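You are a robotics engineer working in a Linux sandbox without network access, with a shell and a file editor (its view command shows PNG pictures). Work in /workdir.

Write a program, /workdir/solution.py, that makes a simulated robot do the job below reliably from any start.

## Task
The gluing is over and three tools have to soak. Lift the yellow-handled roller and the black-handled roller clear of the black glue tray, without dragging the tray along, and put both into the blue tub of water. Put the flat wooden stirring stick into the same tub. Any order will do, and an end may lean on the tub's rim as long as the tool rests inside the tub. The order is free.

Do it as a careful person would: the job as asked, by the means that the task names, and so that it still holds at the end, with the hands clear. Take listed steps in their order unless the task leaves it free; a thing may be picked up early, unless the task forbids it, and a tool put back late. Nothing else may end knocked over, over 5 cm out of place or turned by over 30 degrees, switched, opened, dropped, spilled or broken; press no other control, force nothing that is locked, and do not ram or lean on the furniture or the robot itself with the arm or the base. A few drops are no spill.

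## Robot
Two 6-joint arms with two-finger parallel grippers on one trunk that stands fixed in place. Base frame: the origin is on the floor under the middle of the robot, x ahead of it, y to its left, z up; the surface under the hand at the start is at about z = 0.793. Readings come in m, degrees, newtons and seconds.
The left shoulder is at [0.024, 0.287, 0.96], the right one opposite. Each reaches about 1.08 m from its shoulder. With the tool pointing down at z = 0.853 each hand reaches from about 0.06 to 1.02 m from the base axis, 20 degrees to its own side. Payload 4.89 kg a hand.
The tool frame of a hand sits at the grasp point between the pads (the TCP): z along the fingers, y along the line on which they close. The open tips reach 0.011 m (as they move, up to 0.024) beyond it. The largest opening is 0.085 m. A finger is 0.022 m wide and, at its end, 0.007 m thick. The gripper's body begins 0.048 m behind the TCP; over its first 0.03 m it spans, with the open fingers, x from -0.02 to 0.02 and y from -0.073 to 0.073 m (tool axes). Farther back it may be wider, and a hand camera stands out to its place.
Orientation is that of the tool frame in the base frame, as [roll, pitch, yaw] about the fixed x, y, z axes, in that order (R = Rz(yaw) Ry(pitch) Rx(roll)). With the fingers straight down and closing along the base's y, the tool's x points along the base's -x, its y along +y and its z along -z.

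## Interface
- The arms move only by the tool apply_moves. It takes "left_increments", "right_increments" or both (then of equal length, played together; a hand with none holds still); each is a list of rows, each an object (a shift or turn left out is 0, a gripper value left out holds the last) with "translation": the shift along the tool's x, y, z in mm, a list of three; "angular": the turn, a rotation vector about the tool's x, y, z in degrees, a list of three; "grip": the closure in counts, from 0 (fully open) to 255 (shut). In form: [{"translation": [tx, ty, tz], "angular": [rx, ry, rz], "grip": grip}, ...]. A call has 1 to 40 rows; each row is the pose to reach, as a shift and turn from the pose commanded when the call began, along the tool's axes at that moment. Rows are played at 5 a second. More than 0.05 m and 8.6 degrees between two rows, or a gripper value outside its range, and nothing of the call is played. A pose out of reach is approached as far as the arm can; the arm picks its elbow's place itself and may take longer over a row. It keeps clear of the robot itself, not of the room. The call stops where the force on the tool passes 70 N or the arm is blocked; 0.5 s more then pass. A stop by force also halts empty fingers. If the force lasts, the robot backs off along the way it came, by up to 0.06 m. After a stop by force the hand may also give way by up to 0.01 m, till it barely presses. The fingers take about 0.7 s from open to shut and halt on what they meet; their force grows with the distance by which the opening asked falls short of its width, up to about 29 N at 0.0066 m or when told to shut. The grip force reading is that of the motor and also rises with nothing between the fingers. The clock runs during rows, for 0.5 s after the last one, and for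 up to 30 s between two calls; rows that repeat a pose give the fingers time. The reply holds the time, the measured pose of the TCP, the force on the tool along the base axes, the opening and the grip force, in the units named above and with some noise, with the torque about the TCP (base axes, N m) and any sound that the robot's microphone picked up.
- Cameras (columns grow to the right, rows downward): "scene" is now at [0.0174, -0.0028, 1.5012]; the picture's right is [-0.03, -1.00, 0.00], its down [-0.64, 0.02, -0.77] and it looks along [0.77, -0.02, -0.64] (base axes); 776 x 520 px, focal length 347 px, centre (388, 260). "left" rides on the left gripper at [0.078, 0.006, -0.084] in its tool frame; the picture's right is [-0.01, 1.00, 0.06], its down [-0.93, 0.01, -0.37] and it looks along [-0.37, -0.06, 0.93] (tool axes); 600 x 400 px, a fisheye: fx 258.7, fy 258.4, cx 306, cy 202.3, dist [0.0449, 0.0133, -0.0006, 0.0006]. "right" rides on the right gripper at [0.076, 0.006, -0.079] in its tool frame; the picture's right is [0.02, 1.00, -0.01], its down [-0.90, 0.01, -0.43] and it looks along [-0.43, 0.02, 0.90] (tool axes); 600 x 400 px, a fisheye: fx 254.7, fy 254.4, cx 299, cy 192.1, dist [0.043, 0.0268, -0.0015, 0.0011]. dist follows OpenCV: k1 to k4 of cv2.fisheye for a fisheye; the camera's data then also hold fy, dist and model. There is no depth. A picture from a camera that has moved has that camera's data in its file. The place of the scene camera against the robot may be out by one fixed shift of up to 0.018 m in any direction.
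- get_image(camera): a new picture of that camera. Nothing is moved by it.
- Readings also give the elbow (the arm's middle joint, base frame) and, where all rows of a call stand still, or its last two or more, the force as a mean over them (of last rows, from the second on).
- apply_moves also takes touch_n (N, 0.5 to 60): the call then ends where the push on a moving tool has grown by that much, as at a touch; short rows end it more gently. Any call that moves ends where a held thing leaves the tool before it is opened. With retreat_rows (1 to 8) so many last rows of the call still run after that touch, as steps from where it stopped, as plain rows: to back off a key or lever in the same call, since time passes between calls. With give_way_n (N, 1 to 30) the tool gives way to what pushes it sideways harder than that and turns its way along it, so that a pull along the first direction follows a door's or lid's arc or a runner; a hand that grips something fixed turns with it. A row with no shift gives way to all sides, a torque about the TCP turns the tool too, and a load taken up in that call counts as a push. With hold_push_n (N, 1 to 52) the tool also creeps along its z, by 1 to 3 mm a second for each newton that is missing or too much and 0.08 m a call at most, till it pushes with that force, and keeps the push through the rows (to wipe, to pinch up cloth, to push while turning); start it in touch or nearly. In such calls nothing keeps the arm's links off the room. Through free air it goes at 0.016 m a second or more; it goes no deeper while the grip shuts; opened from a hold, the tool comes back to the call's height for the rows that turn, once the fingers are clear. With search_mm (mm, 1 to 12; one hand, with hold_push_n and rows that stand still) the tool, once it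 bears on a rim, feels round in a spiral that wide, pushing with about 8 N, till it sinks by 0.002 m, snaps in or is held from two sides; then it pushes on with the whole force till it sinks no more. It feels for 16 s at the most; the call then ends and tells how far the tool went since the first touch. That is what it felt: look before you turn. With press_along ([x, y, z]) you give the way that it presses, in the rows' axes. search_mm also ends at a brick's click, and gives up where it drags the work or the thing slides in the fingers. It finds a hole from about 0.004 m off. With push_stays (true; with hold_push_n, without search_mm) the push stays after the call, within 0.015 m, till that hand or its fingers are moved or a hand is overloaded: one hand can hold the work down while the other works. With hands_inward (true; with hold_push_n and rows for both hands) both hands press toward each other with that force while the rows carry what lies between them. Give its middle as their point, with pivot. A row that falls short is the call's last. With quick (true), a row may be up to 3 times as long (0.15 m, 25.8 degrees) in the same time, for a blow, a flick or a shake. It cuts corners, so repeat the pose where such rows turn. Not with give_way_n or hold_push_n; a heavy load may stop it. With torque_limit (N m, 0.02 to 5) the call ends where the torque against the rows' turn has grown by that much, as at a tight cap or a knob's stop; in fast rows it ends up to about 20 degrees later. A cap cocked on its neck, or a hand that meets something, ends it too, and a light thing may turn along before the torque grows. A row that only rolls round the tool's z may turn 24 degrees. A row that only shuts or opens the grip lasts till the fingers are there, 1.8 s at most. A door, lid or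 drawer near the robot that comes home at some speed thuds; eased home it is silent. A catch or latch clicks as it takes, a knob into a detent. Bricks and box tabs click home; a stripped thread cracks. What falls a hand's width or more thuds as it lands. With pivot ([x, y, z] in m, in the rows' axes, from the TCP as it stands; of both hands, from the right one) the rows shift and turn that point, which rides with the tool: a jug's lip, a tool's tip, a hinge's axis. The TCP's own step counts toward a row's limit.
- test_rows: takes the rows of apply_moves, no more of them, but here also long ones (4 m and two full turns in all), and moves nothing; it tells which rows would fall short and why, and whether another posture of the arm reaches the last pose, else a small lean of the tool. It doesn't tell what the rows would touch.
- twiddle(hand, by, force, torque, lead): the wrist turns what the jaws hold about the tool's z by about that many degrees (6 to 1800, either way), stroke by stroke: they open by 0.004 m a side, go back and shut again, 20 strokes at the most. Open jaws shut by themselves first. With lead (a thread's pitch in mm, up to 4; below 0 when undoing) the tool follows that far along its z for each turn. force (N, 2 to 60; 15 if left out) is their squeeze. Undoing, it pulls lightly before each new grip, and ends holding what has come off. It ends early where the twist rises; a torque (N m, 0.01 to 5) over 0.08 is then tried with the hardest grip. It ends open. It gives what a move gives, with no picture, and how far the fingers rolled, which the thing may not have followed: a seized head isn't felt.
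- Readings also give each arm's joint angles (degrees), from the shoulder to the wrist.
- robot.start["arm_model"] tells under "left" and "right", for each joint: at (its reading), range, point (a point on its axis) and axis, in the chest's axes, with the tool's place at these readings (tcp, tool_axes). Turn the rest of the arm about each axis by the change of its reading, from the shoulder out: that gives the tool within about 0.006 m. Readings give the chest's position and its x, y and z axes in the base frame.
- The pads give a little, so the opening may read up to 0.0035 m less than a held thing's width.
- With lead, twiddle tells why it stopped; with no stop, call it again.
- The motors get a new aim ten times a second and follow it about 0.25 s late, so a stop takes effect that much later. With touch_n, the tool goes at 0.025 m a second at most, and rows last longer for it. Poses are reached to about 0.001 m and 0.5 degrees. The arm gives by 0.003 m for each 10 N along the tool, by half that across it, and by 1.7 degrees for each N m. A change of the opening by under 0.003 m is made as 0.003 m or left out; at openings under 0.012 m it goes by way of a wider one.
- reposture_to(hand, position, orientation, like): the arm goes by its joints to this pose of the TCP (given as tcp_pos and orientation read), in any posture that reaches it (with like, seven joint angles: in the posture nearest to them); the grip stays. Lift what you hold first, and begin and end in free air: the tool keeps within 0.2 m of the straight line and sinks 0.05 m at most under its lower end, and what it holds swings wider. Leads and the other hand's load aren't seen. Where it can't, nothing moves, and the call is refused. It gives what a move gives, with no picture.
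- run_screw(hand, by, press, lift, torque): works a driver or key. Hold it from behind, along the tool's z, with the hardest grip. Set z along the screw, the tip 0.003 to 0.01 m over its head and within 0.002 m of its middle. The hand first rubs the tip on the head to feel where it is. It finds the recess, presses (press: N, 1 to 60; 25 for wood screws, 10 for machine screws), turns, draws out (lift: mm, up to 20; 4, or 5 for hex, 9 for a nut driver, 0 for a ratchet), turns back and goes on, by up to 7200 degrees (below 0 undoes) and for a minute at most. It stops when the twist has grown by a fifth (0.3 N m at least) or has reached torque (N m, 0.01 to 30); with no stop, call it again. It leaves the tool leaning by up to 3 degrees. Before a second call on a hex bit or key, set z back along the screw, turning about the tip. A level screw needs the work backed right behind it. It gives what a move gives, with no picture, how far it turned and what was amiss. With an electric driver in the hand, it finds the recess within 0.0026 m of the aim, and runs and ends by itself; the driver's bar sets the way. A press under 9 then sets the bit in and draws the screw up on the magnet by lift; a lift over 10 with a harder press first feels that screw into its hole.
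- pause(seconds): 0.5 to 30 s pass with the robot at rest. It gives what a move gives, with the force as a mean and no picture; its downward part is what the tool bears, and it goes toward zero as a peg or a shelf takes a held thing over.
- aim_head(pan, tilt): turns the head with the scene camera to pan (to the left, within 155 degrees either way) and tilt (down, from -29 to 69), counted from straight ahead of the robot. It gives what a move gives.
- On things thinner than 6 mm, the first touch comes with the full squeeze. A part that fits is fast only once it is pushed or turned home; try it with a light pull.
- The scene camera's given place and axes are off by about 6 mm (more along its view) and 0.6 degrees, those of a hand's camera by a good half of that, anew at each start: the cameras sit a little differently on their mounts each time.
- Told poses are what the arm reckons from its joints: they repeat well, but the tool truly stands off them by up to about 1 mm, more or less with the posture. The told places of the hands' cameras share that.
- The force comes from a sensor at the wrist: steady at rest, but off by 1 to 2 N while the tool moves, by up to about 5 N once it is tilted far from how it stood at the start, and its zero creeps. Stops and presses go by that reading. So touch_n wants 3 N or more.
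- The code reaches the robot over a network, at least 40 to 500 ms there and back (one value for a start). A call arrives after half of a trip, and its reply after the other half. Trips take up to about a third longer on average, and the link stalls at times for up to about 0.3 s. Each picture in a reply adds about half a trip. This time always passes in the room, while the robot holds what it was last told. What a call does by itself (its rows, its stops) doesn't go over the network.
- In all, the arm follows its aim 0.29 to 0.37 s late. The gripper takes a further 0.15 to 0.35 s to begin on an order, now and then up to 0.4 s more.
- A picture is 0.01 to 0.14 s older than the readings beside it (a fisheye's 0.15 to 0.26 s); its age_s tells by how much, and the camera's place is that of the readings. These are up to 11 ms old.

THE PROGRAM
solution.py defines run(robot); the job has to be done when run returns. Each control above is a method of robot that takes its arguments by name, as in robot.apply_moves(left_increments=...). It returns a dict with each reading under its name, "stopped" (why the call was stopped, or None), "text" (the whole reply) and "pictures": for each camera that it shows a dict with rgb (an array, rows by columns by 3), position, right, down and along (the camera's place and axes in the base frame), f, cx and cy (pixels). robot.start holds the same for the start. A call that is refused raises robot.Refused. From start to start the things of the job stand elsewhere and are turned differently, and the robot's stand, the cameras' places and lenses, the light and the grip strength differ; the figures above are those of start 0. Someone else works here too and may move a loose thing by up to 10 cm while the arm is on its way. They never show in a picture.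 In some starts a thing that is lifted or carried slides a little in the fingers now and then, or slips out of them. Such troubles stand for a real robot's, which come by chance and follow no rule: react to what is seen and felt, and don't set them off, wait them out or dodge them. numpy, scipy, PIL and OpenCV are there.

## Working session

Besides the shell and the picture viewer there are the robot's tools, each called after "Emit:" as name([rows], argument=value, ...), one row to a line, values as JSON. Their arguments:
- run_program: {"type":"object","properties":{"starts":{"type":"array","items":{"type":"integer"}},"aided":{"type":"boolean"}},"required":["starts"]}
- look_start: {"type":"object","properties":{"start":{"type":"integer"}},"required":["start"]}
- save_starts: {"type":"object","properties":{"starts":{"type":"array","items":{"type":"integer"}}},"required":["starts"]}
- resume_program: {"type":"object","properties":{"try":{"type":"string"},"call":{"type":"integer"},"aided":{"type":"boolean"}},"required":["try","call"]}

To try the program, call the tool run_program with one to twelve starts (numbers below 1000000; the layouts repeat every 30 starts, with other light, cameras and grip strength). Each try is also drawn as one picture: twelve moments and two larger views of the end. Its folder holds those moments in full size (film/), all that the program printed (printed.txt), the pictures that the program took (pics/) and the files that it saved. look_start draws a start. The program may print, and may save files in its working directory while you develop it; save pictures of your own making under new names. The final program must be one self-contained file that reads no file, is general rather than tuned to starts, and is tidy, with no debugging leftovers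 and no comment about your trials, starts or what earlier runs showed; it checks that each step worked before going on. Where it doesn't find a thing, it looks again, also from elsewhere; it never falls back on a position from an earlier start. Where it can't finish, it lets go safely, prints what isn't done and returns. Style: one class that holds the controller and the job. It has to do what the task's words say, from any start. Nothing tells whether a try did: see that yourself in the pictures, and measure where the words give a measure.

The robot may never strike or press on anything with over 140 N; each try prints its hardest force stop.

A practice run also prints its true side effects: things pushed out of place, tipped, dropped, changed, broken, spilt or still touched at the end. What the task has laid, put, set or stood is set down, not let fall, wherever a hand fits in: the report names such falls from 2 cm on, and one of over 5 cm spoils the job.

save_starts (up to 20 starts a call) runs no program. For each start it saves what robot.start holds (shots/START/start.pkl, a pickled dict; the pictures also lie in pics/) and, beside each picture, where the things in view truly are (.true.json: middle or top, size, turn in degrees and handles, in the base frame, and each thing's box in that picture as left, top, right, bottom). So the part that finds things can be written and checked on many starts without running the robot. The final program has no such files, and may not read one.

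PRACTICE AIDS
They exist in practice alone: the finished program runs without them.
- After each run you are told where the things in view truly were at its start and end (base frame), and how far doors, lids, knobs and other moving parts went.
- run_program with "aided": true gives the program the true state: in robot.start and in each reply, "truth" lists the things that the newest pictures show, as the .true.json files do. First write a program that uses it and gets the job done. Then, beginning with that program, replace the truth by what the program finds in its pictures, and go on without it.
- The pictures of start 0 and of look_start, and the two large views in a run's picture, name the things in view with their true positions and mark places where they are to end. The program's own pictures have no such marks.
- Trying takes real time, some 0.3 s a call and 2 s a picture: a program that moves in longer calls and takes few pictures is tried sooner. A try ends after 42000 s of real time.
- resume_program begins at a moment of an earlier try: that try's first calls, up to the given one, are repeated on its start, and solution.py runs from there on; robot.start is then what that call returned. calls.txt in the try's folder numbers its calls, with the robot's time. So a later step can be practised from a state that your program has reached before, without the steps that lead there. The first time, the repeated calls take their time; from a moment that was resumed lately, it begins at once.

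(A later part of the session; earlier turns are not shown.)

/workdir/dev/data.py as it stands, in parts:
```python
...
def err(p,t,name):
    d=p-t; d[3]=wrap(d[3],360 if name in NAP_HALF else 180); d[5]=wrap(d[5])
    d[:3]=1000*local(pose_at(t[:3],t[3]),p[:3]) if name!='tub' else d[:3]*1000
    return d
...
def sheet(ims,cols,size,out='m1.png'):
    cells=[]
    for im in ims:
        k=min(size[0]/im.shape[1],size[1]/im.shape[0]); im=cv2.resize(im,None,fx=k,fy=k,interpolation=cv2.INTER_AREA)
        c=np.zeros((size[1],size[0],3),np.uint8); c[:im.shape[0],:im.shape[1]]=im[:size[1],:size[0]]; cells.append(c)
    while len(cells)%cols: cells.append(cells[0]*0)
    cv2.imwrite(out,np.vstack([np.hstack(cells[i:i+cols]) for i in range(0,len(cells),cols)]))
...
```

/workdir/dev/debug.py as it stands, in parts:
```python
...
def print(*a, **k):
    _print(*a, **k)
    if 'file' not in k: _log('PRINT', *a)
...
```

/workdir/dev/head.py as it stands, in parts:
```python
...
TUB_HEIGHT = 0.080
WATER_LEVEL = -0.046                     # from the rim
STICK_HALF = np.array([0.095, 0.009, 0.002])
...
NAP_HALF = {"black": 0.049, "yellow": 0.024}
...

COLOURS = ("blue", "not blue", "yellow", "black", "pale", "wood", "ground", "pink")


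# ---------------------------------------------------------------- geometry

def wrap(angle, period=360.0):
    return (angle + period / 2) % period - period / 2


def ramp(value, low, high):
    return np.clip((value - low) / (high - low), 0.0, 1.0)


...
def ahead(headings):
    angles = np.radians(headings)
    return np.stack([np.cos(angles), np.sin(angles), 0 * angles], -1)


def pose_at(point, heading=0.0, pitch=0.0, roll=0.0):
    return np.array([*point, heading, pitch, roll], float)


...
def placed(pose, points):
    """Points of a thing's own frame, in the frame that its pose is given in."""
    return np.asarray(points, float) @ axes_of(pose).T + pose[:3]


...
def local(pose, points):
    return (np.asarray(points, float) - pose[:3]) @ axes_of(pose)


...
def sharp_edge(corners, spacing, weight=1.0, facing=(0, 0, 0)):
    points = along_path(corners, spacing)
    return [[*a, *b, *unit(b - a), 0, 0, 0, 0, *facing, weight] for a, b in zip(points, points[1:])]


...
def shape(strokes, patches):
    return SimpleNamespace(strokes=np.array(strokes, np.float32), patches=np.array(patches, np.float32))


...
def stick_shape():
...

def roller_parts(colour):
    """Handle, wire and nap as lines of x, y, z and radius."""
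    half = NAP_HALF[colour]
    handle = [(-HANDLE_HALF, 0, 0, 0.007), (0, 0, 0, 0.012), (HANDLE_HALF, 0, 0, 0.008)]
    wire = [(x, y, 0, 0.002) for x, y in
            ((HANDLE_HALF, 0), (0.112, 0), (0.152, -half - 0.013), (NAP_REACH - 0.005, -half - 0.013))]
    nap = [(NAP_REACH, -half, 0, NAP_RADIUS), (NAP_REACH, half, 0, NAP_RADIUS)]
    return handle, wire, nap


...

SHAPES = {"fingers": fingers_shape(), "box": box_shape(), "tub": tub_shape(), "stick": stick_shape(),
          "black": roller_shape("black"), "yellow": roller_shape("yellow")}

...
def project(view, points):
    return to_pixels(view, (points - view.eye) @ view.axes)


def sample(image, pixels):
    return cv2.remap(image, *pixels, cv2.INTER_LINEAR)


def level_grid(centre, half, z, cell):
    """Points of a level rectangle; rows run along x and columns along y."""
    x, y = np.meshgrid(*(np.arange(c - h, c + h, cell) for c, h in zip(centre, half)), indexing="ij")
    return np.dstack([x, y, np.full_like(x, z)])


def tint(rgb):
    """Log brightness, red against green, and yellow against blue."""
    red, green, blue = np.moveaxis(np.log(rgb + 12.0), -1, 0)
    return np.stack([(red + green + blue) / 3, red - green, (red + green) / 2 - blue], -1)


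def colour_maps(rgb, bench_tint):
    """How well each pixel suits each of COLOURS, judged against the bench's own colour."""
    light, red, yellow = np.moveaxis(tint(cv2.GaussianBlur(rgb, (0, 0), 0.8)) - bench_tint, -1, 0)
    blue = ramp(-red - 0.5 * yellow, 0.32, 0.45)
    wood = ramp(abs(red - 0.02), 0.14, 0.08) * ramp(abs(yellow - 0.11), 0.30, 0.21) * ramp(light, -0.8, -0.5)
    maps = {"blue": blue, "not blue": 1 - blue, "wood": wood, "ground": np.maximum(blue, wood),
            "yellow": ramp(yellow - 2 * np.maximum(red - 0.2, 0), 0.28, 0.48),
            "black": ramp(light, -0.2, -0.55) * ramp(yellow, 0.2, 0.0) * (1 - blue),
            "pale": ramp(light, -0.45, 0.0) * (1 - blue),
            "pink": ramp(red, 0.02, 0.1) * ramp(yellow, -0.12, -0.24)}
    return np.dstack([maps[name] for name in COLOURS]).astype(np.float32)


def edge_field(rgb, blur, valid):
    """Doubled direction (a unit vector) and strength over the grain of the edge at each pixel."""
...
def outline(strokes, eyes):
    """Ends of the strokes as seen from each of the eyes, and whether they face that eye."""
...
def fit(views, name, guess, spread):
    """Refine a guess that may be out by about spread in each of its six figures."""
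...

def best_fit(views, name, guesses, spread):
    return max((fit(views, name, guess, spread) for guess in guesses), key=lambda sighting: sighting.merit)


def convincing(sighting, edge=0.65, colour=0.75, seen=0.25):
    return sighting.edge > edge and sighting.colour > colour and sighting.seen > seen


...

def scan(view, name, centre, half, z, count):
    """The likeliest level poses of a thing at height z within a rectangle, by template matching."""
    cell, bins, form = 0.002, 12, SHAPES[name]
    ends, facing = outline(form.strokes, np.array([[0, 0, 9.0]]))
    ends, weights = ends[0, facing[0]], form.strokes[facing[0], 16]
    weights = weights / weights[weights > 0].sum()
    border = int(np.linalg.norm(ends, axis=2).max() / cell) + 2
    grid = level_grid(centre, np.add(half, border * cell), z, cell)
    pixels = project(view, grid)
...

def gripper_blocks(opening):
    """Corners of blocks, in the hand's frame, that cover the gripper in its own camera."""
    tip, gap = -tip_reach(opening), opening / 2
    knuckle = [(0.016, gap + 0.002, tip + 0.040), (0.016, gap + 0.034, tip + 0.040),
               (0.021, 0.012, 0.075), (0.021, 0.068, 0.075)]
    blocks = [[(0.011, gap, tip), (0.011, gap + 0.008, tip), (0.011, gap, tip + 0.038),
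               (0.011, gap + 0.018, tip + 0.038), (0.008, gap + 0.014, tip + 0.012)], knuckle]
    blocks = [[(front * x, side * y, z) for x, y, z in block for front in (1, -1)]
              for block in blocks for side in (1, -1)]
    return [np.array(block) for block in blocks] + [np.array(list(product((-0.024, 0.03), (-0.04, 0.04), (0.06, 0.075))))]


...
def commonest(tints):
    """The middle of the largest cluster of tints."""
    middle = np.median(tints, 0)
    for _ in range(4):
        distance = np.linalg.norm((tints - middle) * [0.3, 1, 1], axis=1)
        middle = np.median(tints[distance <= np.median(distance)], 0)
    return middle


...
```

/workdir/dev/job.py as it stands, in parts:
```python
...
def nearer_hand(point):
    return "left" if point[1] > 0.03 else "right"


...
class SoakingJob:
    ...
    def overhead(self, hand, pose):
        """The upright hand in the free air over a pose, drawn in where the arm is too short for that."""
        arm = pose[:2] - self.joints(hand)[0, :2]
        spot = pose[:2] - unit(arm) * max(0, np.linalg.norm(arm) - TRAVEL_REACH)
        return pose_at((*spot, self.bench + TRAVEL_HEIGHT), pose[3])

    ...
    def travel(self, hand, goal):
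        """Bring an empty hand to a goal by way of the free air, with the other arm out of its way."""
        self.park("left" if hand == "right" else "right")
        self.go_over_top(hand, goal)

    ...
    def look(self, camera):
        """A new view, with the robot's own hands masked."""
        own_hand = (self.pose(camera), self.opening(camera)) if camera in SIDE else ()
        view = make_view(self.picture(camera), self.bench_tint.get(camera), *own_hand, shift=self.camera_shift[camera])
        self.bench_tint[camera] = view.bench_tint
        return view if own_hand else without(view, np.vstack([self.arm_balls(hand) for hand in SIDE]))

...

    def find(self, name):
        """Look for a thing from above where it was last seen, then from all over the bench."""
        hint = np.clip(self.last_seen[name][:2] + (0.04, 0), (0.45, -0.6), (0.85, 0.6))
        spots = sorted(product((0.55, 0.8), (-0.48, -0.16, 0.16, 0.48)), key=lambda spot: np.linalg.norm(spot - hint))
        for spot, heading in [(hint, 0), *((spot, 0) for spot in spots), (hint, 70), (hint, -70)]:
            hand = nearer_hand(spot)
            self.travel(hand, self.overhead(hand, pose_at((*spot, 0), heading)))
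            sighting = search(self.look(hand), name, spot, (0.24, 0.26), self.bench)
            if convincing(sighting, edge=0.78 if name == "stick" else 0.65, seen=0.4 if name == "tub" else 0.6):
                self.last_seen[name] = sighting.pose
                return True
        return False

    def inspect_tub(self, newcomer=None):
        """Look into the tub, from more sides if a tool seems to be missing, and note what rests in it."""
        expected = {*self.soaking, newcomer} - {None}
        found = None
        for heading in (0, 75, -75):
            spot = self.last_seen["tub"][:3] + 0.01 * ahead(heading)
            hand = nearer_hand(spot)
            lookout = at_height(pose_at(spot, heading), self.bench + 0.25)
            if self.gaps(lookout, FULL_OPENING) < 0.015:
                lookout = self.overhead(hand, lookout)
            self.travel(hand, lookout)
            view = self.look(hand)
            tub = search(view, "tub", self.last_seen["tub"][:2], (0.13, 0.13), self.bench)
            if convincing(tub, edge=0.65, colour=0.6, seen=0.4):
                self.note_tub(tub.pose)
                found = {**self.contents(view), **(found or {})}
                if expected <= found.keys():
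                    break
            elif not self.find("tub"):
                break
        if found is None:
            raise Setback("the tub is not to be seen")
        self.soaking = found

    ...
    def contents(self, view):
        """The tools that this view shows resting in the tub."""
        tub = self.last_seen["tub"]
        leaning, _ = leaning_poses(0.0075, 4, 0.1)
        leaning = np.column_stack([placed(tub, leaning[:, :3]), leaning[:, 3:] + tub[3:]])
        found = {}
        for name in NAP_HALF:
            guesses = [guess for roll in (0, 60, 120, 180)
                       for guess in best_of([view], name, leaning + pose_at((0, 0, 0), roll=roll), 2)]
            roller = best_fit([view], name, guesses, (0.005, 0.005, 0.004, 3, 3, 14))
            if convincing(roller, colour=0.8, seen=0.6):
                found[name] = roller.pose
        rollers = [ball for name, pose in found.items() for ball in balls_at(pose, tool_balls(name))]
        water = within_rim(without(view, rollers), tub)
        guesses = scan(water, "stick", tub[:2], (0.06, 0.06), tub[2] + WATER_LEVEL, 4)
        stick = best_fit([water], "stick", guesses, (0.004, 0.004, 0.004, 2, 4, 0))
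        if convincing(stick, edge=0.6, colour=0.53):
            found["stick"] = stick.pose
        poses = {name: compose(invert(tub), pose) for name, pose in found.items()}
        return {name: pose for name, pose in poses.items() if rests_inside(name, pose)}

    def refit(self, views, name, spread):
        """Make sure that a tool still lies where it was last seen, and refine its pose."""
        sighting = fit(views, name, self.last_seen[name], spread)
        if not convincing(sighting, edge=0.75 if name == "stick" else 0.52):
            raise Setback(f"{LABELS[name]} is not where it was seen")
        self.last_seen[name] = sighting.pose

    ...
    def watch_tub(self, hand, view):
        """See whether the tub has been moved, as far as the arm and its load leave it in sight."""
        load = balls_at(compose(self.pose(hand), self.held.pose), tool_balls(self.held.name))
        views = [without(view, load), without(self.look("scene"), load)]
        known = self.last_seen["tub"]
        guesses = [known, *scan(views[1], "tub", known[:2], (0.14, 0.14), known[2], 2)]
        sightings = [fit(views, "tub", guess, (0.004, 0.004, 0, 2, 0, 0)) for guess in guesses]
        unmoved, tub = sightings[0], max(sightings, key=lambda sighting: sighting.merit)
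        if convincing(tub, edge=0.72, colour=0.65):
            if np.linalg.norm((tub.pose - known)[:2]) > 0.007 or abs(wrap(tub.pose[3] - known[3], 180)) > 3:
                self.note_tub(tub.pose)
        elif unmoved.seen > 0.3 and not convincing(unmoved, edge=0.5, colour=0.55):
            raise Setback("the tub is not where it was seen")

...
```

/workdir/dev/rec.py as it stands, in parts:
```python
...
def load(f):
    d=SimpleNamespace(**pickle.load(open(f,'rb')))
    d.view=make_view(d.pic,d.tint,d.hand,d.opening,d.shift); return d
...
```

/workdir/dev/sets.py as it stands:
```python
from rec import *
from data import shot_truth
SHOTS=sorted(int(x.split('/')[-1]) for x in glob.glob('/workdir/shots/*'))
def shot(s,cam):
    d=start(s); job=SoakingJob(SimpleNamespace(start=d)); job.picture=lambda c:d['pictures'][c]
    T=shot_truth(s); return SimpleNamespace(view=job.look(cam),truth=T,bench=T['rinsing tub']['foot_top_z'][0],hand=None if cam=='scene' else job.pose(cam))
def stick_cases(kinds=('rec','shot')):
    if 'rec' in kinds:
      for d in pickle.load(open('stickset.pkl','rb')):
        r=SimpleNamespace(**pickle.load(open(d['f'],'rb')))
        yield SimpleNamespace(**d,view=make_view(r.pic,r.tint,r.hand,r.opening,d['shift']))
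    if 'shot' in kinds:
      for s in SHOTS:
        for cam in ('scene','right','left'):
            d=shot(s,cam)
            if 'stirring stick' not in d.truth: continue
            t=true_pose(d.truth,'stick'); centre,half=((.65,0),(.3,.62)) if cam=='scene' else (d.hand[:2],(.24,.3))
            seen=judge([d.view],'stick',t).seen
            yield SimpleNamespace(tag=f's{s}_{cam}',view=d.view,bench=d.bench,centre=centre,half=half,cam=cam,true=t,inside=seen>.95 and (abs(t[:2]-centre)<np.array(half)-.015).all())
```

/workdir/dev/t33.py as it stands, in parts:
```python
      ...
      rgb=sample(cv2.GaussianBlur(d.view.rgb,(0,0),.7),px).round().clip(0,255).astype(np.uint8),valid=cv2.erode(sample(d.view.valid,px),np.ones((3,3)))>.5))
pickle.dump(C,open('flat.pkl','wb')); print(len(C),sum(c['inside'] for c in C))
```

```bash
cd /workdir/dev && cat > t34.py <<'E'
from rec import *
from multiprocessing import Pool
C=pickle.load(open('flat.pkl','rb'))
P=dict(r0=0.,r1=.03,a0=.16,a1=.08,g=.020,u0=.14,u1=.07,end=.25,y0=.45,y1=.35,gy0=.4,gy1=.25,lw=.3)
for a in sys.argv[1:]: k,v=a.split('='); P[k]=float(v)
P=SimpleNamespace(**P); cell=.002; border=66; bins=12
def shifted(im,off): return cv2.warpAffine(im,np.float32([[1,0,off[1]/cell],[0,1,off[0]/cell]]),im.shape[1::-1])
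def layers(c):
    t=(tint(c['rgb'].astype(np.float32))-c['tint']).astype(np.float32); out=[]
    W=np.float32([P.lw,1,1])
    for b in range(bins):
        h=b*180/bins; s=sum(shifted(t,k*ahead(h)) for k in (-.006,-.003,0,.003,.006))/5
        at=lambda y: [shifted(s,side*y*ahead(h+90)) for side in (1,-1)]
        inner,r1,r2,g=at(.004),at(.0105),at(.013),at(P.g)
        L=lambda im: im[...,0]+im[...,1]/2+im[...,2]/3
        ridge=np.minimum(*[L(inner[i])-np.minimum(L(r1[i]),L(r2[i])) for i in (0,1)])
        dist=lambda a,b: np.sqrt(((a-b)**2)@(W*W))
        wood=ramp(abs(s[...,1]-.02),.16,.10)*ramp(s[...,2],-.15,-.05)*ramp(s[...,2],P.y0,P.y1)*ramp(s[...,0],-.8,-.5)
        ground=ramp((g[0][...,2]+g[1][...,2])/2,P.gy0,P.gy1)
        out.append((ramp(ridge,P.r0,P.r1)*ramp(dist(*g),P.a0,P.a1)*ramp(dist(*inner),P.u0,P.u1)*wood*ground*c['valid']).astype(np.float32))
    return out
xs=np.r_[np.linspace(-.086,.086,23),-.104,-.112,-.12,.104,.112,.12]; ws=np.r_[[1/23]*23,[-P.end/3]*6]
def one(i):
    c=C[i]; Ls=layers(c); rows,cols=np.subtract(c['valid'].shape,2*border); best=np.full((rows,cols),-9,np.float32); bh=np.zeros((rows,cols))
    for h in range(-90,90,2):
        L=Ls[int(round(h*bins/180))%bins]; tot=np.zeros((rows,cols),np.float32)
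        for (i,j),w in zip((np.round(xs[:,None]*ahead(h)[:2]/cell)+border).astype(int),ws): cv2.scaleAdd(L[i:i+rows,j:j+cols],float(w),tot,tot)
        bh[tot>best]=h; np.maximum(best,tot,out=best)
    X,Y=np.meshgrid(c['origin'][0]+(np.arange(rows)+border)*cell,c['origin'][1]+(np.arange(cols)+border)*cell,indexing='ij')
    loc=local(c['true'],np.dstack([X,Y,X*0+c['true'][2]])); near=(abs(loc[...,0])<.15)&(abs(loc[...,1])<.045)&(abs(wrap(bh-c['true'][3],180))<25)
    if c['true'][2]>c['origin'][2]+.01: near=np.hypot(loc[...,0],loc[...,1])<.15
    t=np.where(near,best,-1); f=np.where(near,-1,best); k=np.unravel_index(f.argmax(),f.shape)
    return c['tag'],c['inside'],t.max(),f.max(),(round(X[k],2),round(Y[k],2),bh[k]),c['cam']
with Pool(2) as p: R=p.map(one,range(len(C)),4)
for cam in (True,False):
    S=[r for r in R if (r[5]=='scene')==cam]
    print('scene' if cam else 'hand','wrong',sum(r[1] and r[2]<r[3] for r in S),'of',sum(r[1] for r in S))
    print(' low true',*['%s %.2f/%.2f'%(r[0],r[2],r[3]) for r in sorted([r for r in S if r[1]],key=lambda r:r[2])[:8]],sep=' | ')
    print(' high false',*['%s %.2f %s'%(r[0],r[3],'%.2f,%.2f,%d'%r[4]) for r in sorted(S,key=lambda r:-r[3])[:7]],sep=' | ')
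E
export OMP_NUM_THREADS=1; time python3 t34.py
```

```text
scene wrong 0 of 108
 low true | 017_35__012_scene 0.27/0.26 | 017_45__012_scene 0.71/0.36 | 017_65__012_scene 0.73/0.36 | 017_43__012_scene 0.86/0.56 | s95_scene 0.94/0.75 | s77_scene 0.95/0.41 | 012_5__012_scene 0.96/0.62 | 010_5__012_scene 0.97/0.62
 high false | s3_scene 0.79 0.81,0.52,0 | s136_scene 0.77 0.49,-0.08,86 | s95_scene 0.75 0.75,0.57,-2 | s1_scene 0.73 0.77,0.59,0 | s76_scene 0.73 0.48,-0.10,-88 | s66_scene 0.73 0.78,0.62,-4 | 012_16__012_scene 0.72 0.49,-0.05,88
hand wrong 0 of 105
 low true | s98_right 0.48/0.25 | s5_right 0.67/0.32 | s18_right 0.78/0.27 | s109_right 0.82/0.35 | s64_right 0.82/0.39 | 017_65__018_right 0.86/0.36 | 012_5__018_right 0.87/0.35 | s14_right 0.91/0.47
 high false | 017_45_019_left 0.93 0.92,-0.08,0 | 017_43_019_left 0.73 0.66,0.65,6 | s61_left 0.72 0.45,0.15,-90 | s91_left 0.71 0.46,0.16,-90 | 017_43_017_left 0.71 0.65,0.65,6 | 017_49_053_left 0.70 0.74,0.63,4 | 012_9_070_left 0.68 0.77,0.62,2
real	1m7.886s
user	2m3.043s
sys	0m8.252s
```

```bash
cd /workdir/dev && cat > t35.py <<'E'
from sets import *
from multiprocessing import Pool
def strip(v,p):
    g=level_grid((0,0),(.14,.04),.002,.001); px=project(v,placed(p,g)); im=sample(v.rgb,px); im[sample(v.valid,px)<.5]*=.6; return im.transpose(1,0,2).clip(0,255).astype(np.uint8)[...,::-1].copy()
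def stats(v,p):
    g=lambda ys: np.median((tint(sample(v.rgb,project(v,placed(p,np.array([[(x,y,.002) for y in ys] for x in np.linspace(-.08,.08,41)])))).mean(1))-v.bench_tint),0)
    I,A,B=g([-.004,0,.004]),g([.018,.02,.022]),g([-.018,-.02,-.022]); return np.r_[I,(A+B)/2,I-(A+B)/2,abs(A-B)]
F={'s3_scene':(.81,.52,0),'s136_scene':(.49,-.08,86),'s76_scene':(.48,-.1,-88),'017_45_019_left':(.92,-.08,0),'017_43_019_left':(.66,.65,6),'s61_left':(.45,.15,-90)}
S=[];tags=[];ims=[];fits={}
np.set_printoptions(precision=2)
for d in stick_cases():
    if d.tag in F:
        f=F[d.tag]; a=fit([d.view],'stick',pose_at((*f[:2],d.bench+.002),f[2]),(.004,.004,0,1,0,0)); ims.append(strip(d.view,a.pose)); print('F',d.tag,stats(d.view,a.pose),'e%.2f'%a.edge)
    if not d.inside: continue
    g=scan(d.view,'stick',d.true[:2],(.03,.03),d.bench+.002,2)
    a=best_fit([d.view],'stick',[d.true]+[x for x in g if abs(wrap(x[3]-d.true[3],180))<4],(.004,.004,0,1,0,0)); S.append(np.r_[stats(d.view,a.pose),a.edge]); tags.append(d.tag); fits[d.tag]=a.pose
    if d.tag in ('017_35__012_scene','s98_right','s5_right','s18_right','s109_right','s64_right'): ims.append(strip(d.view,a.pose)); print('T',d.tag,S[-1])
S=np.array(S); sc=np.array(['scene' in t for t in tags]); pickle.dump((S,tags,fits),open('stickstats.pkl','wb'))
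for m in (sc,~sc):
    print('inside(l,r,y) ground diff |A-B| edge'); print(np.percentile(S[m],[0,2,10,50,90,98,100],axis=0))
print([(tags[i],round(S[i,-1],2)) for i in np.argsort(S[:,-1]) if not sc[i]][:10])
sheet(ims,4,(422,122))
E
time python3 t35.py
```

```text
T 017_35__012_scene [ 0.07 -0.09 -0.03  0.04 -0.03 -0.03  0.04 -0.06 -0.01  0.04  0.05  0.03  0.8 ]
F 017_43_019_left [-0.19  0.07  0.08 -0.24  0.08  0.13  0.05 -0.02 -0.05  0.    0.    0.01] e0.48
F 017_45_019_left [-0.28  0.08 -0.01 -0.36  0.16 -0.24  0.08 -0.08  0.23  0.03  0.02  0.1 ] e0.72
F s3_scene [ 0.11  0.03  0.15  0.05  0.04  0.22  0.06 -0.01 -0.07  0.01  0.    0.01] e0.63
T s5_right [ 0.05 -0.01  0.06  0.07 -0.01 -0.05 -0.02  0.    0.1   0.02  0.01  0.03  0.61]
T s18_right [ 0.03  0.03  0.02  0.1  -0.01 -0.07 -0.07  0.04  0.09  0.09  0.    0.    0.78]
F s61_left [-0.45 -0.03 -0.03 -0.16 -0.17 -0.31 -0.29  0.14  0.29  0.17  0.31  0.62] e0.74
T s64_right [ 0.02 -0.   -0.01 -0.1   0.03 -0.05  0.11 -0.03  0.03  0.25  0.01  0.02  0.62]
F s76_scene [-0.17 -0.03 -0.02 -0.26 -0.02 -0.02  0.09 -0.    0.    0.43  0.01  0.01] e0.55
T s98_right [ 0.07 -0.04 -0.06  0.03 -0.01 -0.05  0.04 -0.04 -0.01  0.03  0.    0.01  0.67]
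T s109_right [-0.04  0.05  0.1   0.08 -0.02 -0.05 -0.12  0.06  0.14  0.01  0.    0.01  0.71]
F s136_scene [-0.07 -0.01 -0.02 -0.21  0.   -0.07  0.14 -0.01  0.05  0.    0.03  0.09] e0.60
inside(l,r,y) ground diff |A-B| edge
[[-0.19 -0.09 -0.08 -0.18 -0.03 -0.03 -0.17 -0.06 -0.08  0.    0.    0.    0.62]
 [-0.13 -0.03 -0.05 -0.15 -0.01 -0.02 -0.1  -0.04 -0.05  0.    0.    0.    0.72]
 [ 0.   -0.01 -0.02 -0.1  -0.   -0.01  0.05 -0.02 -0.03  0.    0.    0.    0.83]
 [ 0.1   0.03  0.04 -0.05  0.01  0.02  0.16  0.01  0.02  0.02  0.01  0.01  0.92]
 [ 0.26  0.06  0.13  0.    0.03  0.05  0.29  0.04  0.09  0.04  0.01  0.02  0.95]
 [ 0.33  0.07  0.15  0.04  0.04  0.07  0.34  0.06  0.12  0.06  0.02  0.04  0.97]
 [ 0.34  0.08  0.17  0.05  0.04  0.07  0.37  0.07  0.13  0.07  0.05  0.06  0.98]]
inside(l,r,y) ground diff |A-B| edge
[[-0.09 -0.05 -0.07 -0.15 -0.02 -0.1  -0.12 -0.06 -0.05  0.    0.    0.    0.61]
 [-0.06 -0.04 -0.04 -0.13 -0.02 -0.07 -0.06 -0.04 -0.04  0.    0.    0.    0.67]
 [-0.01 -0.   -0.01 -0.1  -0.01 -0.06  0.02 -0.01  0.    0.01  0.    0.    0.77]
 [ 0.11  0.03  0.05  0.    0.   -0.01  0.12  0.03  0.06  0.04  0.01  0.02  0.91]
 [ 0.25  0.06  0.11  0.08  0.02  0.03  0.25  0.06  0.12  0.08  0.02  0.04  0.96]
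 [ 0.33  0.07  0.15  0.1   0.03  0.05  0.32  0.08  0.14  0.12  0.02  0.05  0.97]
 [ 0.37  0.1   0.18  0.13  0.03  0.06  0.34  0.1   0.19  0.25  0.02  0.06  0.97]]
[('s5_right', np.float32(0.61)), ('s64_right', np.float32(0.62)), ('s98_right', np.float32(0.67)), ('s92_right', np.float32(0.71)), ('s7_right', np.float32(0.71)), ('s109_right', np.float32(0.71)), ('s90_right', np.float32(0.73)), ('s94_right', np.float32(0.74)), ('s106_right', np.float32(0.75)), ('s4_right', np.float32(0.75))]
real	1m11.650s
user	1m9.795s
sys	0m0.902s
```

View /workdir/dev/m1.png

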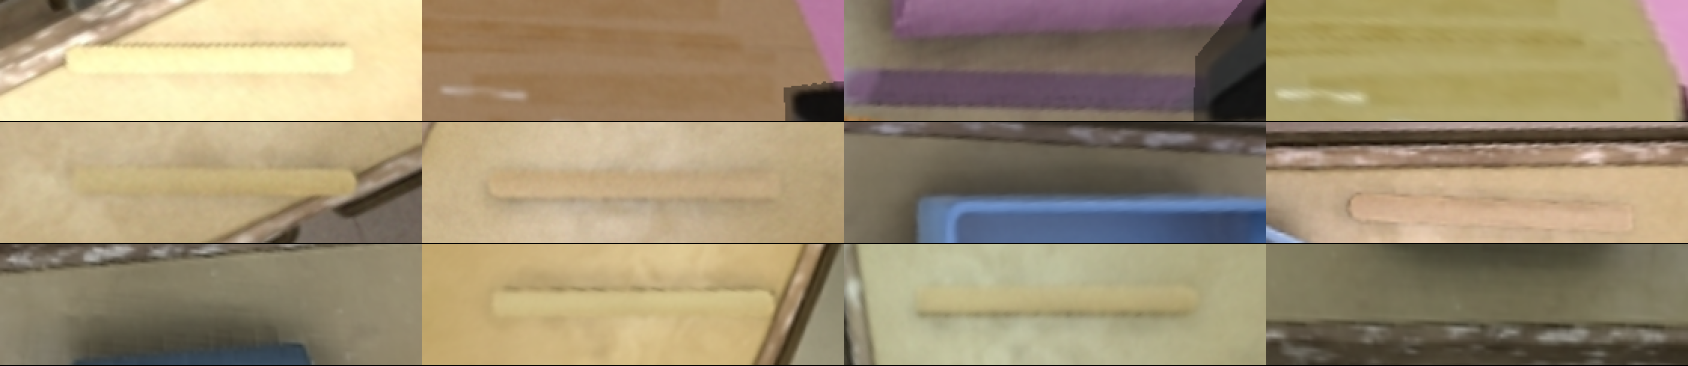

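```bash
cd /workdir/dev && python3 - <<'E'
s=open('t34.py').read()
a=s.index("        L=lambda im"); b=s.index("    return out")
s=s[:a]+'''        L=lambda im: im@np.float32([1,P.wr,P.wy])
        ridge=np.minimum(*[L(inner[i])-np.minimum(L(r1[i]),L(r2[i])) for i in (0,1)])
        dist=lambda a,b=0: np.sqrt(((a-b)**2)@(W*W))
        wood=ramp(dist(s,np.float32([.1,.02,.05])),P.y0,P.y1)
        ground=ramp(np.maximum(dist(g[0]),dist(g[1])),P.gy0,P.gy1)
        out.append((ramp(ridge,P.r0,P.r1)*ramp(dist(*g),P.a0,P.a1)*ramp(dist(*inner),P.u0,P.u1)*wood*ground*c['valid']).astype(np.float32))
'''+s[b:]
s=s.replace("y0=.45,y1=.35,gy0=.4,gy1=.25,lw=.3","y0=.26,y1=.18,gy0=.2,gy1=.11,lw=.3,wr=0,wy=.5")
open('t34.py','w').write(s)
E
export OMP_NUM_THREADS=1; python3 t34.py; python3 t34.py a0=9 a1=8 u0=9 u1=8;  python3 t34.py a0=9 a1=8 u0=9 u1=8 lw=.45 g=.024 y0=9 y1=8; python3 t34.py a0=.1 a1=.05 u0=9 u1=8 g=.023 y0=9 y1=8
grep -h "SEE refit stick" ../runs/0{09,10,12,17}*/log.txt | sed -E 's/\[[^]]*\]//' | awk '{print $4,$5}' | sort | uniq -c | tr -s ' \n' ' '
```

```text
scene wrong 0 of 108
 low true | 017_45__012_scene 0.63/0.38 | 017_35__012_scene 0.81/0.25 | 017_65__012_scene 0.93/0.38 | s18_scene 0.93/0.37 | s102_scene 0.94/0.49 | s12_scene 0.95/0.41 | 012_12__012_scene 0.95/0.39 | 010_12__012_scene 0.95/0.38
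 high false | 012_16__012_scene 0.70 0.49,-0.05,88 | s16_scene 0.68 0.48,-0.08,-90 | s136_scene 0.67 0.49,-0.07,86 | s76_scene 0.67 0.48,-0.09,-88 | 010_16__012_scene 0.61 0.49,-0.04,88 | s95_scene 0.60 0.76,0.57,0 | s106_scene 0.59 0.49,-0.08,86
hand wrong 0 of 105
 low true | s18_right 0.68/0.39 | s64_right 0.73/0.39 | s109_right 0.75/0.41 | s103_right 0.77/0.34 | s5_right 0.78/0.38 | s98_right 0.79/0.34 | s133_right 0.84/0.40 | 017_65__018_right 0.85/0.40
 high false | s76_right 0.64 0.50,-0.04,86 | s67_left 0.62 0.40,0.15,-90 | s76_left 0.62 0.47,0.35,88 | s124_left 0.62 0.39,0.47,-88 | 017_41__018_right 0.61 0.64,-0.29,-72 | s124_right 0.59 0.45,-0.47,-90 | s108_right 0.58 0.39,-0.27,88
scene wrong 0 of 108
 low true | 017_45__012_scene 0.63/0.38 | s18_scene 0.93/0.38 | s102_scene 0.94/0.54 | 017_35__012_scene 0.95/0.27 | s12_scene 0.95/0.49 | 012_12__012_scene 0.95/0.50 | 010_12__012_scene 0.95/0.50 | 017_43__012_scene 0.96/0.37
 high false | 012_16__012_scene 0.80 0.49,-0.05,84 | s16_scene 0.79 0.48,-0.07,-90 | s136_scene 0.78 0.49,-0.08,86 | s76_scene 0.77 0.49,-0.06,86 | 010_16__012_scene 0.76 0.49,-0.06,86 | s106_scene 0.76 0.49,-0.07,86 | s95_scene 0.70 0.75,0.45,4
hand wrong 0 of 105
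 low true | s18_right 0.68/0.39 | s109_right 0.75/0.41 | s103_right 0.78/0.34 | s64_right 0.78/0.39 | s98_right 0.79/0.34 | s5_right 0.81/0.38 | s133_right 0.86/0.40 | 010_7__017_right 0.87/0.41
 high false | s124_left 1.00 0.45,-0.01,-90 | s76_right 0.82 0.50,-0.04,86 | s124_right 0.77 0.45,-0.00,-90 | s16_right 0.76 0.50,-0.04,86 | s132_left 0.74 0.41,0.33,-90 | s108_right 0.71 0.39,-0.27,88 | s76_left 0.71 0.48,0.57,88
scene wrong 0 of 108
 low true | 017_45__012_scene 0.63/0.38 | 017_35__012_scene 0.85/0.25 | s102_scene 0.86/0.59 | 012_12__012_scene 0.88/0.38 | 010_12__012_scene 0.89/0.38 | s12_scene 0.89/0.39 | s60_scene 0.90/0.40 | s72_scene 0.92/0.29
 high false | s95_scene 0.71 0.76,0.57,0 | 012_16__012_scene 0.70 0.49,-0.06,86 | 010_16__012_scene 0.68 0.49,-0.06,86 | s16_scene 0.64 0.48,-0.06,88 | s106_scene 0.62 0.49,-0.07,86 | s76_scene 0.62 0.49,-0.07,86 | s124_scene 0.61 0.85,0.04,0
hand wrong 0 of 105
 low true | s18_right 0.67/0.39 | s64_right 0.73/0.39 | s103_right 0.73/0.32 | s109_right 0.75/0.41 | s98_right 0.79/0.31 | s133_right 0.80/0.39 | s5_right 0.81/0.40 | 010_7__017_right 0.84/0.46
 high false | s124_left 0.89 0.45,-0.01,-90 | s124_right 0.84 0.45,-0.00,-90 | 010_16__017_right 0.83 0.87,-0.18,-4 | s132_left 0.77 0.41,0.34,-90 | s108_right 0.74 0.39,-0.27,88 | s76_left 0.71 0.48,0.57,88 | s0_right 0.70 0.48,0.06,88
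scene wrong 0 of 108
 low true | 017_45__012_scene 0.63/0.38 | 017_35__012_scene 0.72/0.25 | 017_65__012_scene 0.82/0.37 | 012_5__012_scene 0.83/0.33 | 010_5__012_scene 0.84/0.33 | s5_scene 0.85/0.36 | s125_scene 0.88/0.33 | s155_scene 0.89/0.32
 high false | s124_scene 0.67 0.89,0.08,0 | s95_scene 0.66 0.77,0.57,0 | s64_scene 0.64 0.82,0.06,0 | s102_scene 0.63 0.76,0.05,-2 | s94_scene 0.58 0.82,0.11,0 | s132_scene 0.47 0.76,0.06,-2 | s103_scene 0.47 0.58,0.37,6
hand wrong 0 of 105
 low true | s7_right 0.54/0.39 | s18_right 0.63/0.36 | s133_right 0.64/0.39 | s64_right 0.65/0.39 | s5_right 0.65/0.38 | s95_right 0.66/0.54 | s103_right 0.69/0.32 | 017_49__018_right 0.69/0.42
 high false | 010_16__017_right 0.79 0.86,-0.18,-4 | 017_41__018_right 0.59 0.64,-0.29,-72 | s124_left 0.56 0.76,0.08,0 | 017_41__035_right 0.55 0.64,-0.28,-72 | 012_16__017_right 0.55 0.82,-0.17,4 | s138_left 0.55 0.73,0.11,-2 | s95_right 0.54 0.78,-0.09,-6
 1 NO e0.04 1 NO e0.10 1 NO e0.11 1 NO e0.13 1 NO e0.17 1 NO e0.35 1 NO e0.38 1 NO e0.48 1 NO e0.52 1 NO e0.55 3 NO e0.63 3 NO e0.64 2 NO e0.65 1 NO e0.69 1 NO e0.74 1 NO e0.79 1 ok e0.84 1 ok e0.86 3 ok e0.88 3 ok e0.89 4 ok e0.91 5 ok e0.92 5 ok e0.93 10 ok e0.94 10 ok e0.95 6 ok e0.96 10 ok e0.97 13 ok e0.98 1 ok e0.99 
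```

```bash
cd /workdir/dev && python3 - <<'E'
s=open('t34.py').read()
a=s.index("        L=lambda im"); b=s.index("    return out")
s=s[:a]+'''        rise=[np.maximum(inner[i]-r1[i],inner[i]-r2[i]) for i in (0,1)]
        ridge=np.minimum(rise[0].max(-1),rise[1].max(-1)) if P.mode==0 else np.minimum(*rise).max(-1) if P.mode==1 else np.maximum(np.minimum(*rise),0).sum(-1)
        dist=lambda a,b=0: np.sqrt(((a-b)**2)@(W*W))
        wood=ramp(np.maximum(*[dist(x,np.float32([.1,.02,.05])) for x in inner]),P.y0,P.y1)
        ground=ramp(np.maximum(dist(g[0]),dist(g[1])),P.gy0,P.gy1)*ramp(dist(*g),P.a0,P.a1)
        ground=np.maximum(ground,np.minimum(*[ramp(-x[...,1]-.5*x[...,2],.32,.45) for x in g]))
        out.append((ramp(ridge,P.r0,P.r1)*ramp(dist(*inner),P.u0,P.u1)*wood*ground*c['valid']).astype(np.float32))
'''+s[b:]
s=s.replace("wr=0,wy=.5","mode=0")
open('t34.py','w').write(s)
E
export OMP_NUM_THREADS=1; python3 t34.py mode=1 r0=.005 r1=.035; python3 t34.py mode=2 r0=.01 r1=.05 u0=.07 u1=.035;  python3 t34.py mode=0 r0=.01 r1=.04  u0=.07 u1=.035
```

```text
scene wrong 0 of 108
 low true | 017_45__012_scene 0.56/0.39 | 017_35__012_scene 0.83/0.39 | s18_scene 0.85/0.31 | s90_scene 0.88/0.38 | 017_43__012_scene 0.92/0.34 | 017_65__012_scene 0.92/0.40 | 012_5__012_scene 0.93/0.60 | s102_scene 0.94/0.42
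 high false | s95_scene 0.91 0.75,0.56,2 | 012_16__012_scene 0.68 0.49,-0.05,88 | s136_scene 0.67 0.49,-0.07,86 | s16_scene 0.64 0.48,-0.07,-90 | s76_scene 0.63 0.48,-0.06,88 | s5_scene 0.61 0.78,0.59,0 | 012_5__012_scene 0.60 0.76,0.58,0
hand wrong 0 of 105
 low true | s98_right 0.77/0.37 | s103_right 0.78/0.31 | s133_right 0.83/0.37 | 017_65__018_right 0.88/0.48 | 009_1__032_right 0.91/0.53 | 012_5__018_right 0.91/0.43 | 017_36__035_right 0.92/0.39 | s13_right 0.92/0.37
 high false | 017_43_019_left 0.78 0.67,0.67,6 | 017_43_023_left 0.71 0.68,0.67,6 | 017_43_062_left 0.71 0.68,0.67,6 | 017_43_017_left 0.68 0.67,0.67,6 | s5_left 0.66 0.76,0.58,0 | s9_left 0.63 0.70,0.63,2 | 017_41__018_right 0.63 0.64,-0.30,-72
scene wrong 0 of 108
 low true | 017_45__012_scene 0.51/0.23 | s72_scene 0.67/0.25 | 017_35__012_scene 0.67/0.31 | s92_scene 0.72/0.38 | s70_scene 0.73/0.28 | s139_scene 0.73/0.37 | s17_scene 0.75/0.23 | 012_12__012_scene 0.75/0.27
 high false | s95_scene 0.86 0.77,0.59,-2 | s136_scene 0.62 0.49,-0.07,86 | 012_5__012_scene 0.57 0.77,0.58,0 | 010_5__012_scene 0.55 0.78,0.59,0 | s5_scene 0.54 0.78,0.59,0 | s76_scene 0.51 0.48,-0.06,-90 | s2_scene 0.49 0.81,0.57,0
hand wrong 0 of 105
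 low true | s19_right 0.66/0.21 | s98_right 0.67/0.24 | s139_right 0.72/0.31 | s130_right 0.75/0.30 | s103_right 0.75/0.24 | 012_12__017_right 0.77/0.29 | 012_5__018_right 0.78/0.34 | s12_right 0.79/0.35
 high false | 017_43_019_left 0.71 0.67,0.67,6 | 017_43_023_left 0.67 0.68,0.67,6 | 017_43_062_left 0.66 0.66,0.67,6 | 017_43_017_left 0.65 0.67,0.67,6 | s5_left 0.61 0.76,0.58,0 | 017_45_125_left 0.60 0.62,0.09,82 | s138_left 0.56 0.73,0.11,0
scene wrong 0 of 108
 low true | 017_45__012_scene 0.64/0.29 | s72_scene 0.66/0.25 | s92_scene 0.73/0.45 | s139_scene 0.73/0.37 | s70_scene 0.73/0.34 | s17_scene 0.75/0.27 | 012_12__012_scene 0.76/0.31 | s79_scene 0.77/0.36
 high false | s95_scene 0.82 0.77,0.59,-2 | s136_scene 0.61 0.49,-0.07,88 | 012_16__012_scene 0.59 0.49,-0.05,88 | s122_scene 0.56 0.44,-0.05,88 | 012_5__012_scene 0.56 0.77,0.58,0 | s76_scene 0.56 0.48,-0.06,88 | s16_scene 0.56 0.48,-0.08,-90
hand wrong 0 of 105
 low true | s19_right 0.67/0.29 | s139_right 0.72/0.31 | s130_right 0.74/0.35 | s103_right 0.76/0.26 | 012_12__017_right 0.78/0.34 | s12_right 0.79/0.42 | 010_12__017_right 0.80/0.36 | 017_40__018_right 0.80/0.39
 high false | 017_43_019_left 0.71 0.67,0.67,6 | 017_43_023_left 0.64 0.68,0.67,6 | 017_43_017_left 0.63 0.67,0.67,6 | 017_43_062_left 0.63 0.68,0.67,6 | s5_left 0.61 0.76,0.58,0 | 017_45_125_left 0.60 0.62,0.09,82 | 017_41__018_right 0.59 0.64,-0.30,-72
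```

```bash
cd /workdir/dev && cp head.py head_017.py && cp job.py job_017.py && python3 - <<'E'
s=open('head.py').read()
s=s.replace('''COLOURS = ("blue", "not blue", "yellow", "black", "pale", "wood", "ground", "pink")
''','''COLOURS = ("blue", "not blue", "yellow", "black", "pale", "wood", "ground", "pink")
CELL = 0.002                             # of the level maps that are scanned for things
MAP_HEADINGS = np.arange(0, 180, 15)
''')
s=s.replace('''    return SimpleNamespace(strokes=np.array(strokes, np.float32), patches=np.array(patches, np.float32))
''','''    return SimpleNamespace(strokes=np.float32(strokes), patches=np.float32(patches).reshape(-1, 5))
''')
s=s.replace('''def roller_parts(colour):''','''def bar_shape():
    """The stick's middle line, which has to end where the stick does."""
    beyond = [stroke for end in (1, -1) for stroke in sharp_edge([(end * 0.1, 0, 0), (end * 0.123, 0, 0)], 0.008, -1.9)]
    return shape(sharp_edge([(-0.09, 0, 0), (0.09, 0, 0)], 0.008) + beyond, [])


def roller_parts(colour):''')
s=s.replace('''"stick": stick_shape(),
          "black"''','''"stick": stick_shape(),
          "bar": bar_shape(), "black"''')
s=s.replace("wood = ramp(abs(red - 0.02), 0.14, 0.08)","wood = ramp(abs(red - 0.005), 0.155, 0.095)")
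s=s.replace('''def colour_maps(rgb, bench_tint):
    """How well each pixel suits each of COLOURS, judged against the bench's own colour."""
    light, red, yellow = np.moveaxis(tint(cv2.GaussianBlur(rgb, (0, 0), 0.8)) - bench_tint, -1, 0)
    blue = ramp(-red - 0.5 * yellow, 0.32, 0.45)
''','''def unlikeness(tints, others):
    return np.sqrt((tints - np.float32(others)) ** 2 @ np.float32([0.09, 1, 1]))


def blueness(tints):
    return ramp(-tints[..., 1] - 0.5 * tints[..., 2], 0.32, 0.45)


def colour_maps(rgb, bench_tint):
    """How well each pixel suits each of COLOURS, judged against the bench's own colour."""
    tints = tint(cv2.GaussianBlur(rgb, (0, 0), 0.8)) - bench_tint
    light, red, yellow = np.moveaxis(tints, -1, 0)
    blue = blueness(tints)
''')
s=s.replace('''        distance = np.linalg.norm((tints - middle) * [0.3, 1, 1], axis=1)
''','''        distance = unlikeness(tints, middle)
''')
a=s.index("def scan(view"); b=s.index("def gripper_blocks")
s=s[:a]+'''def edge_layers(rgb, valid):
    """For each of MAP_HEADINGS: where a level map shows an edge that runs that way."""
    direction, strength = edge_field(rgb, 0.7, valid)
    field = direction * strength ** 2 / (1 + strength ** 2)
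    return [cv2.dilate(field @ np.float32(ahead(180 - 2 * heading)[:2]), np.ones((2, 2))) - 0.25
            for heading in MAP_HEADINGS]


def bar_layer(tints, heading):
    """Where a level map shows the middle of a wooden bar: lighter than its margins, on the same ground both sides."""
    def shifted(image, offset):
        return cv2.warpAffine(image, np.column_stack([np.eye(2), offset[1::-1] / CELL]), image.shape[1::-1])

    smooth = np.mean([shifted(tints, step * ahead(heading)) for step in np.linspace(-0.006, 0.006, 5)], 0)
    top, margin, shade, ground = (np.array([shifted(smooth, side * offset * ahead(heading + 90)) for side in (1, -1)])
                                  for offset in (0.004, 0.0105, 0.013, 0.020))
    warmth = np.float32([1, 0, 0.5])
    rise = (top @ warmth - np.minimum(margin @ warmth, shade @ warmth)).min(0)
    wooden = ramp(unlikeness(smooth, (0.1, 0.02, 0.05)), 0.26, 0.18) * ramp(unlikeness(*top), 0.14, 0.07)
    on_bench = ramp(unlikeness(ground, 0).max(0), 0.2, 0.11) * ramp(unlikeness(*ground), 0.16, 0.08)
    return ramp(rise, 0, 0.03) * wooden * np.maximum(on_bench, blueness(ground).min(0))


def scan(view, name, centre, half, z, count):
    """The likeliest level poses of a thing at height z within a rectangle, and how well each of them matches."""
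    form = SHAPES[name]
    ends, facing = outline(form.strokes, np.array([[0, 0, 9.0]]))
    ends, weights = ends[0, facing[0]], form.strokes[facing[0], 16]
    weights = np.r_[weights / weights[weights > 0].sum(), form.patches[:, 4]]
    border = int(np.linalg.norm(ends, axis=2).max() / CELL) + 2
    grid = level_grid(centre, np.add(half, border * CELL), z, CELL)
    pixels = project(view, grid)
    rgb = sample(cv2.GaussianBlur(view.rgb, (0, 0), 0.7), pixels)
    valid = cv2.erode(sample(view.valid, pixels), np.ones((3, 3)))
    if name == "bar":
        layers = [bar_layer(tint(rgb) - view.bench_tint, heading) for heading in MAP_HEADINGS]
    else:
        layers = edge_layers(rgb, valid) + [sample(colour, pixels) - 0.5 for colour in view.colours]
    layers = np.float32(layers) * valid
    rows, columns = np.subtract(valid.shape, 2 * border)
    turns = ([(heading, 0, roll) for heading in range(-180, 180, 3) for roll in (0, 180)] if name in NAP_HALF
             else [(heading, 0, 0) for heading in range(-90, 90, 2)])
    best = np.full((rows, columns), -9, np.float32)
    best_turn = np.zeros((rows, columns), int)
    for index, turn in enumerate(turns):
        pose = pose_at((0, 0, 0), *turn)
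        turned = placed(pose, ends)
        kinds = np.r_[abs((turned[:, 1] - turned[:, 0]) @ ahead(MAP_HEADINGS).T).argmax(1),
                      len(MAP_HEADINGS) + form.patches[:, 3]]
        offsets = np.round(np.vstack([turned.mean(1), placed(pose, form.patches[:, :3])])[:, :2] / CELL) + border
        total = np.zeros((rows, columns), np.float32)
        for kind, (i, j), weight in zip(kinds.astype(int), offsets.astype(int), weights):
            cv2.scaleAdd(layers[kind, i:i + rows, j:j + columns], float(weight), total, total)
        best_turn[total > best] = index
        np.maximum(best, total, out=best)
    poses, matches = [], []
    for _ in range(count):
        i, j = np.unravel_index(best.argmax(), best.shape)
        poses.append(pose_at(grid[i + border, j + border], *turns[best_turn[i, j]]))
        matches.append(best[i, j])
        cv2.circle(best, (int(j), int(i)), 8, -9, -1)
    return poses, matches


def search_stick(view, centre, half, bench):
    """The stick is nearly of the bench's colour, so its likeness to a bar stands in for its colour."""
    sightings = []
    for height in (0, TUB_HEIGHT):
        for guess, match in zip(*scan(view, "bar", centre, half, bench + height + 2 * STICK_HALF[2], 3)):
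            sighting = fit([view], "stick", guess, (0.004, 0.004, 0.004, 2, 3, 0))
            sighting.colour, sighting.merit = match, match + sighting.edge * sighting.seen
            sightings.append(sighting)
    return best_sighting(sightings)


def search(view, name, centre, half, bench):
    """The best sighting of a thing that lies on the bench, in the tray or across the tub."""
    if name == "stick":
        return search_stick(view, centre, half, bench)
    if name == "tub":
        heights, count, spread = TUB_HEIGHT + np.linspace(-0.016, 0.016, 5), 1, (0.003, 0.003, 0.004, 1.5, 0, 0)
    else:
        heights, count, spread = (0.014, 0.053, 0.090), 3, (0.004, 0.004, 0.008, 2, 5, 4)
    guesses = [guess for height in heights for guess in scan(view, name, centre, half, bench + height, count)[0]]
    return best_fit([view], name, guesses, spread)


'''+s[b:]
s=s.replace('''def best_fit(views, name, guesses, spread):
    return max((fit(views, name, guess, spread) for guess in guesses), key=lambda sighting: sighting.merit)
''','''def best_sighting(sightings):
    return max(sightings, key=lambda sighting: sighting.merit)


def best_fit(views, name, guesses, spread):
    return best_sighting(fit(views, name, guess, spread) for guess in guesses)
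''')
open('head.py','w').write(s)

s=open('job.py').read()
s=s.replace('guesses = scan(water, "stick", tub[:2], (0.06, 0.06), tub[2] + WATER_LEVEL, 4)','guesses, _ = scan(water, "stick", tub[:2], (0.06, 0.06), tub[2] + WATER_LEVEL, 4)')
s=s.replace('known[2], 2)]','known[2], 2)[0]]')
s=s.replace('max(sightings, key=lambda sighting: sighting.merit)','best_sighting(sightings)')
a=s.index("    def find(self"); b=s.index("    def inspect_tub")
s=s[:a]+'''    def find(self, name):
        """Look for a thing from above where it was last seen and, while in doubt, from all over the bench."""
        hint = np.clip(self.last_seen[name][:2] + (0.04, 0), (0.45, -0.6), (0.85, 0.6))
        spots = sorted(product((0.55, 0.8), (-0.48, -0.16, 0.16, 0.48)), key=lambda spot: np.linalg.norm(spot - hint))
        likely = []
        for spot, heading in [(hint, 0), *((spot, 0) for spot in spots), (hint, 70), (hint, -70)]:
            hand = nearer_hand(spot)
            self.travel(hand, self.overhead(hand, pose_at((*spot, 0), heading)))
            sighting = search(self.look(hand), name, spot, (0.24, 0.26), self.bench)
            if convincing(sighting, edge=0.58, colour=0.6, seen=0.4 if name == "tub" else 0.6):
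                likely.append(sighting)
                if convincing(sighting):
                    break
        if likely:
            self.last_seen[name] = best_sighting(likely).pose
        return bool(likely)

'''+s[b:]
s=s.replace('edge=0.75 if name == "stick" else 0.52','edge=0.6 if name == "stick" else 0.52')
open('job.py','w').write(s)
E
cat > t36.py <<'E'
from sets import *
from multiprocessing import Pool
def one(k):
    R=[]
    for i,d in enumerate(stick_cases()):
        if i%2!=k: continue
        t=time.time(); a=search(d.view,'stick',d.centre,d.half,d.bench); e=err(a.pose,d.true,'stick')
        R.append((d.tag,d.cam=='scene',d.inside,np.hypot(*e[:2])<45 and abs(e[3])<6,a.edge,a.colour,a.seen,e,time.time()-t))
    return R
with Pool(2) as p: R=sum(p.map(one,(0,1)),[])
f=lambda r:'%s e%.2f c%.2f s%.2f %s'%(r[0],*r[4:7],r[7][:4].round())
for sc in (True,False):
    S=[r for r in R if r[1]==sc]; print('scene' if sc else 'hand','time %.1f'%np.mean([r[8] for r in S]))
    print(' missed',*[f(r) for r in S if r[2] and not r[3]],sep='\n   ')
    print(' z off',*[f(r) for r in S if r[2] and r[3] and abs(r[7][2])>12],sep='\n   ')
    print(' weak',*[f(r) for r in S if r[2] and r[3] and (r[4]<.68 or r[5]<.78)],sep='\n   ')
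    print(' false',*[f(r) for r in S if not r[3] and r[4]>.5 and r[5]>.5],sep='\n   ')
E
export OMP_NUM_THREADS=1; time python3 t36.py
```

```text
scene time 1.4
 missed
   s15_scene e0.95 c1.00 s1.00 [ 49. -56.  78.  -5.]
 z off
   017_45__012_scene e0.65 c0.63 s1.00 [ -7.  -5. -17.  -1.]
 weak
   017_45__012_scene e0.65 c0.63 s1.00 [ -7.  -5. -17.  -1.]
 false
   s15_scene e0.95 c1.00 s1.00 [ 49. -56.  78.  -5.]
hand time 0.7
 missed
 z off
 weak
   s5_right e0.63 c0.78 s1.00 [-3.  5. -2. -1.]
   s98_right e0.69 c0.75 s1.00 [-3. -3. -1. -0.]
   s18_right e0.79 c0.68 s1.00 [ 3.  6.  1. -1.]
   s64_right e0.64 c0.72 s1.00 [ 2.  5.  2. -0.]
   s103_right e0.80 c0.77 s1.00 [ 1. -4. -1. -0.]
   s109_right e0.72 c0.75 s1.00 [-3.  6.  2.  1.]
 false
   017_43_021_left e0.78 c0.57 s1.00 [-43.  20.  76.  -5.]
   017_45_125_left e0.68 c0.61 s1.00 [ -86. -479.    5.   69.]
   s17_right e0.89 c0.53 s0.76 [-39.  -1.  -4. -13.]
   010_5_023_left e0.66 c0.51 s1.00 [ 92. -36.  86.  -0.]
   012_0_052_left e0.74 c0.76 s1.00 [-55.  -5.  49.   1.]
   s13_left e0.63 c0.53 s1.00 [-376.  277.   89.   -6.]
   s76_left e0.53 c0.62 s1.00 [ 279. -169.   89.  -62.]
   s77_right e0.56 c0.54 s0.92 [-82.   4.   4.  -5.]
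   s138_left e0.81 c0.58 s1.00 [  59. -528.   94.   23.]
real	3m14.926s
user	6m12.108s
sys	0m13.173s
```

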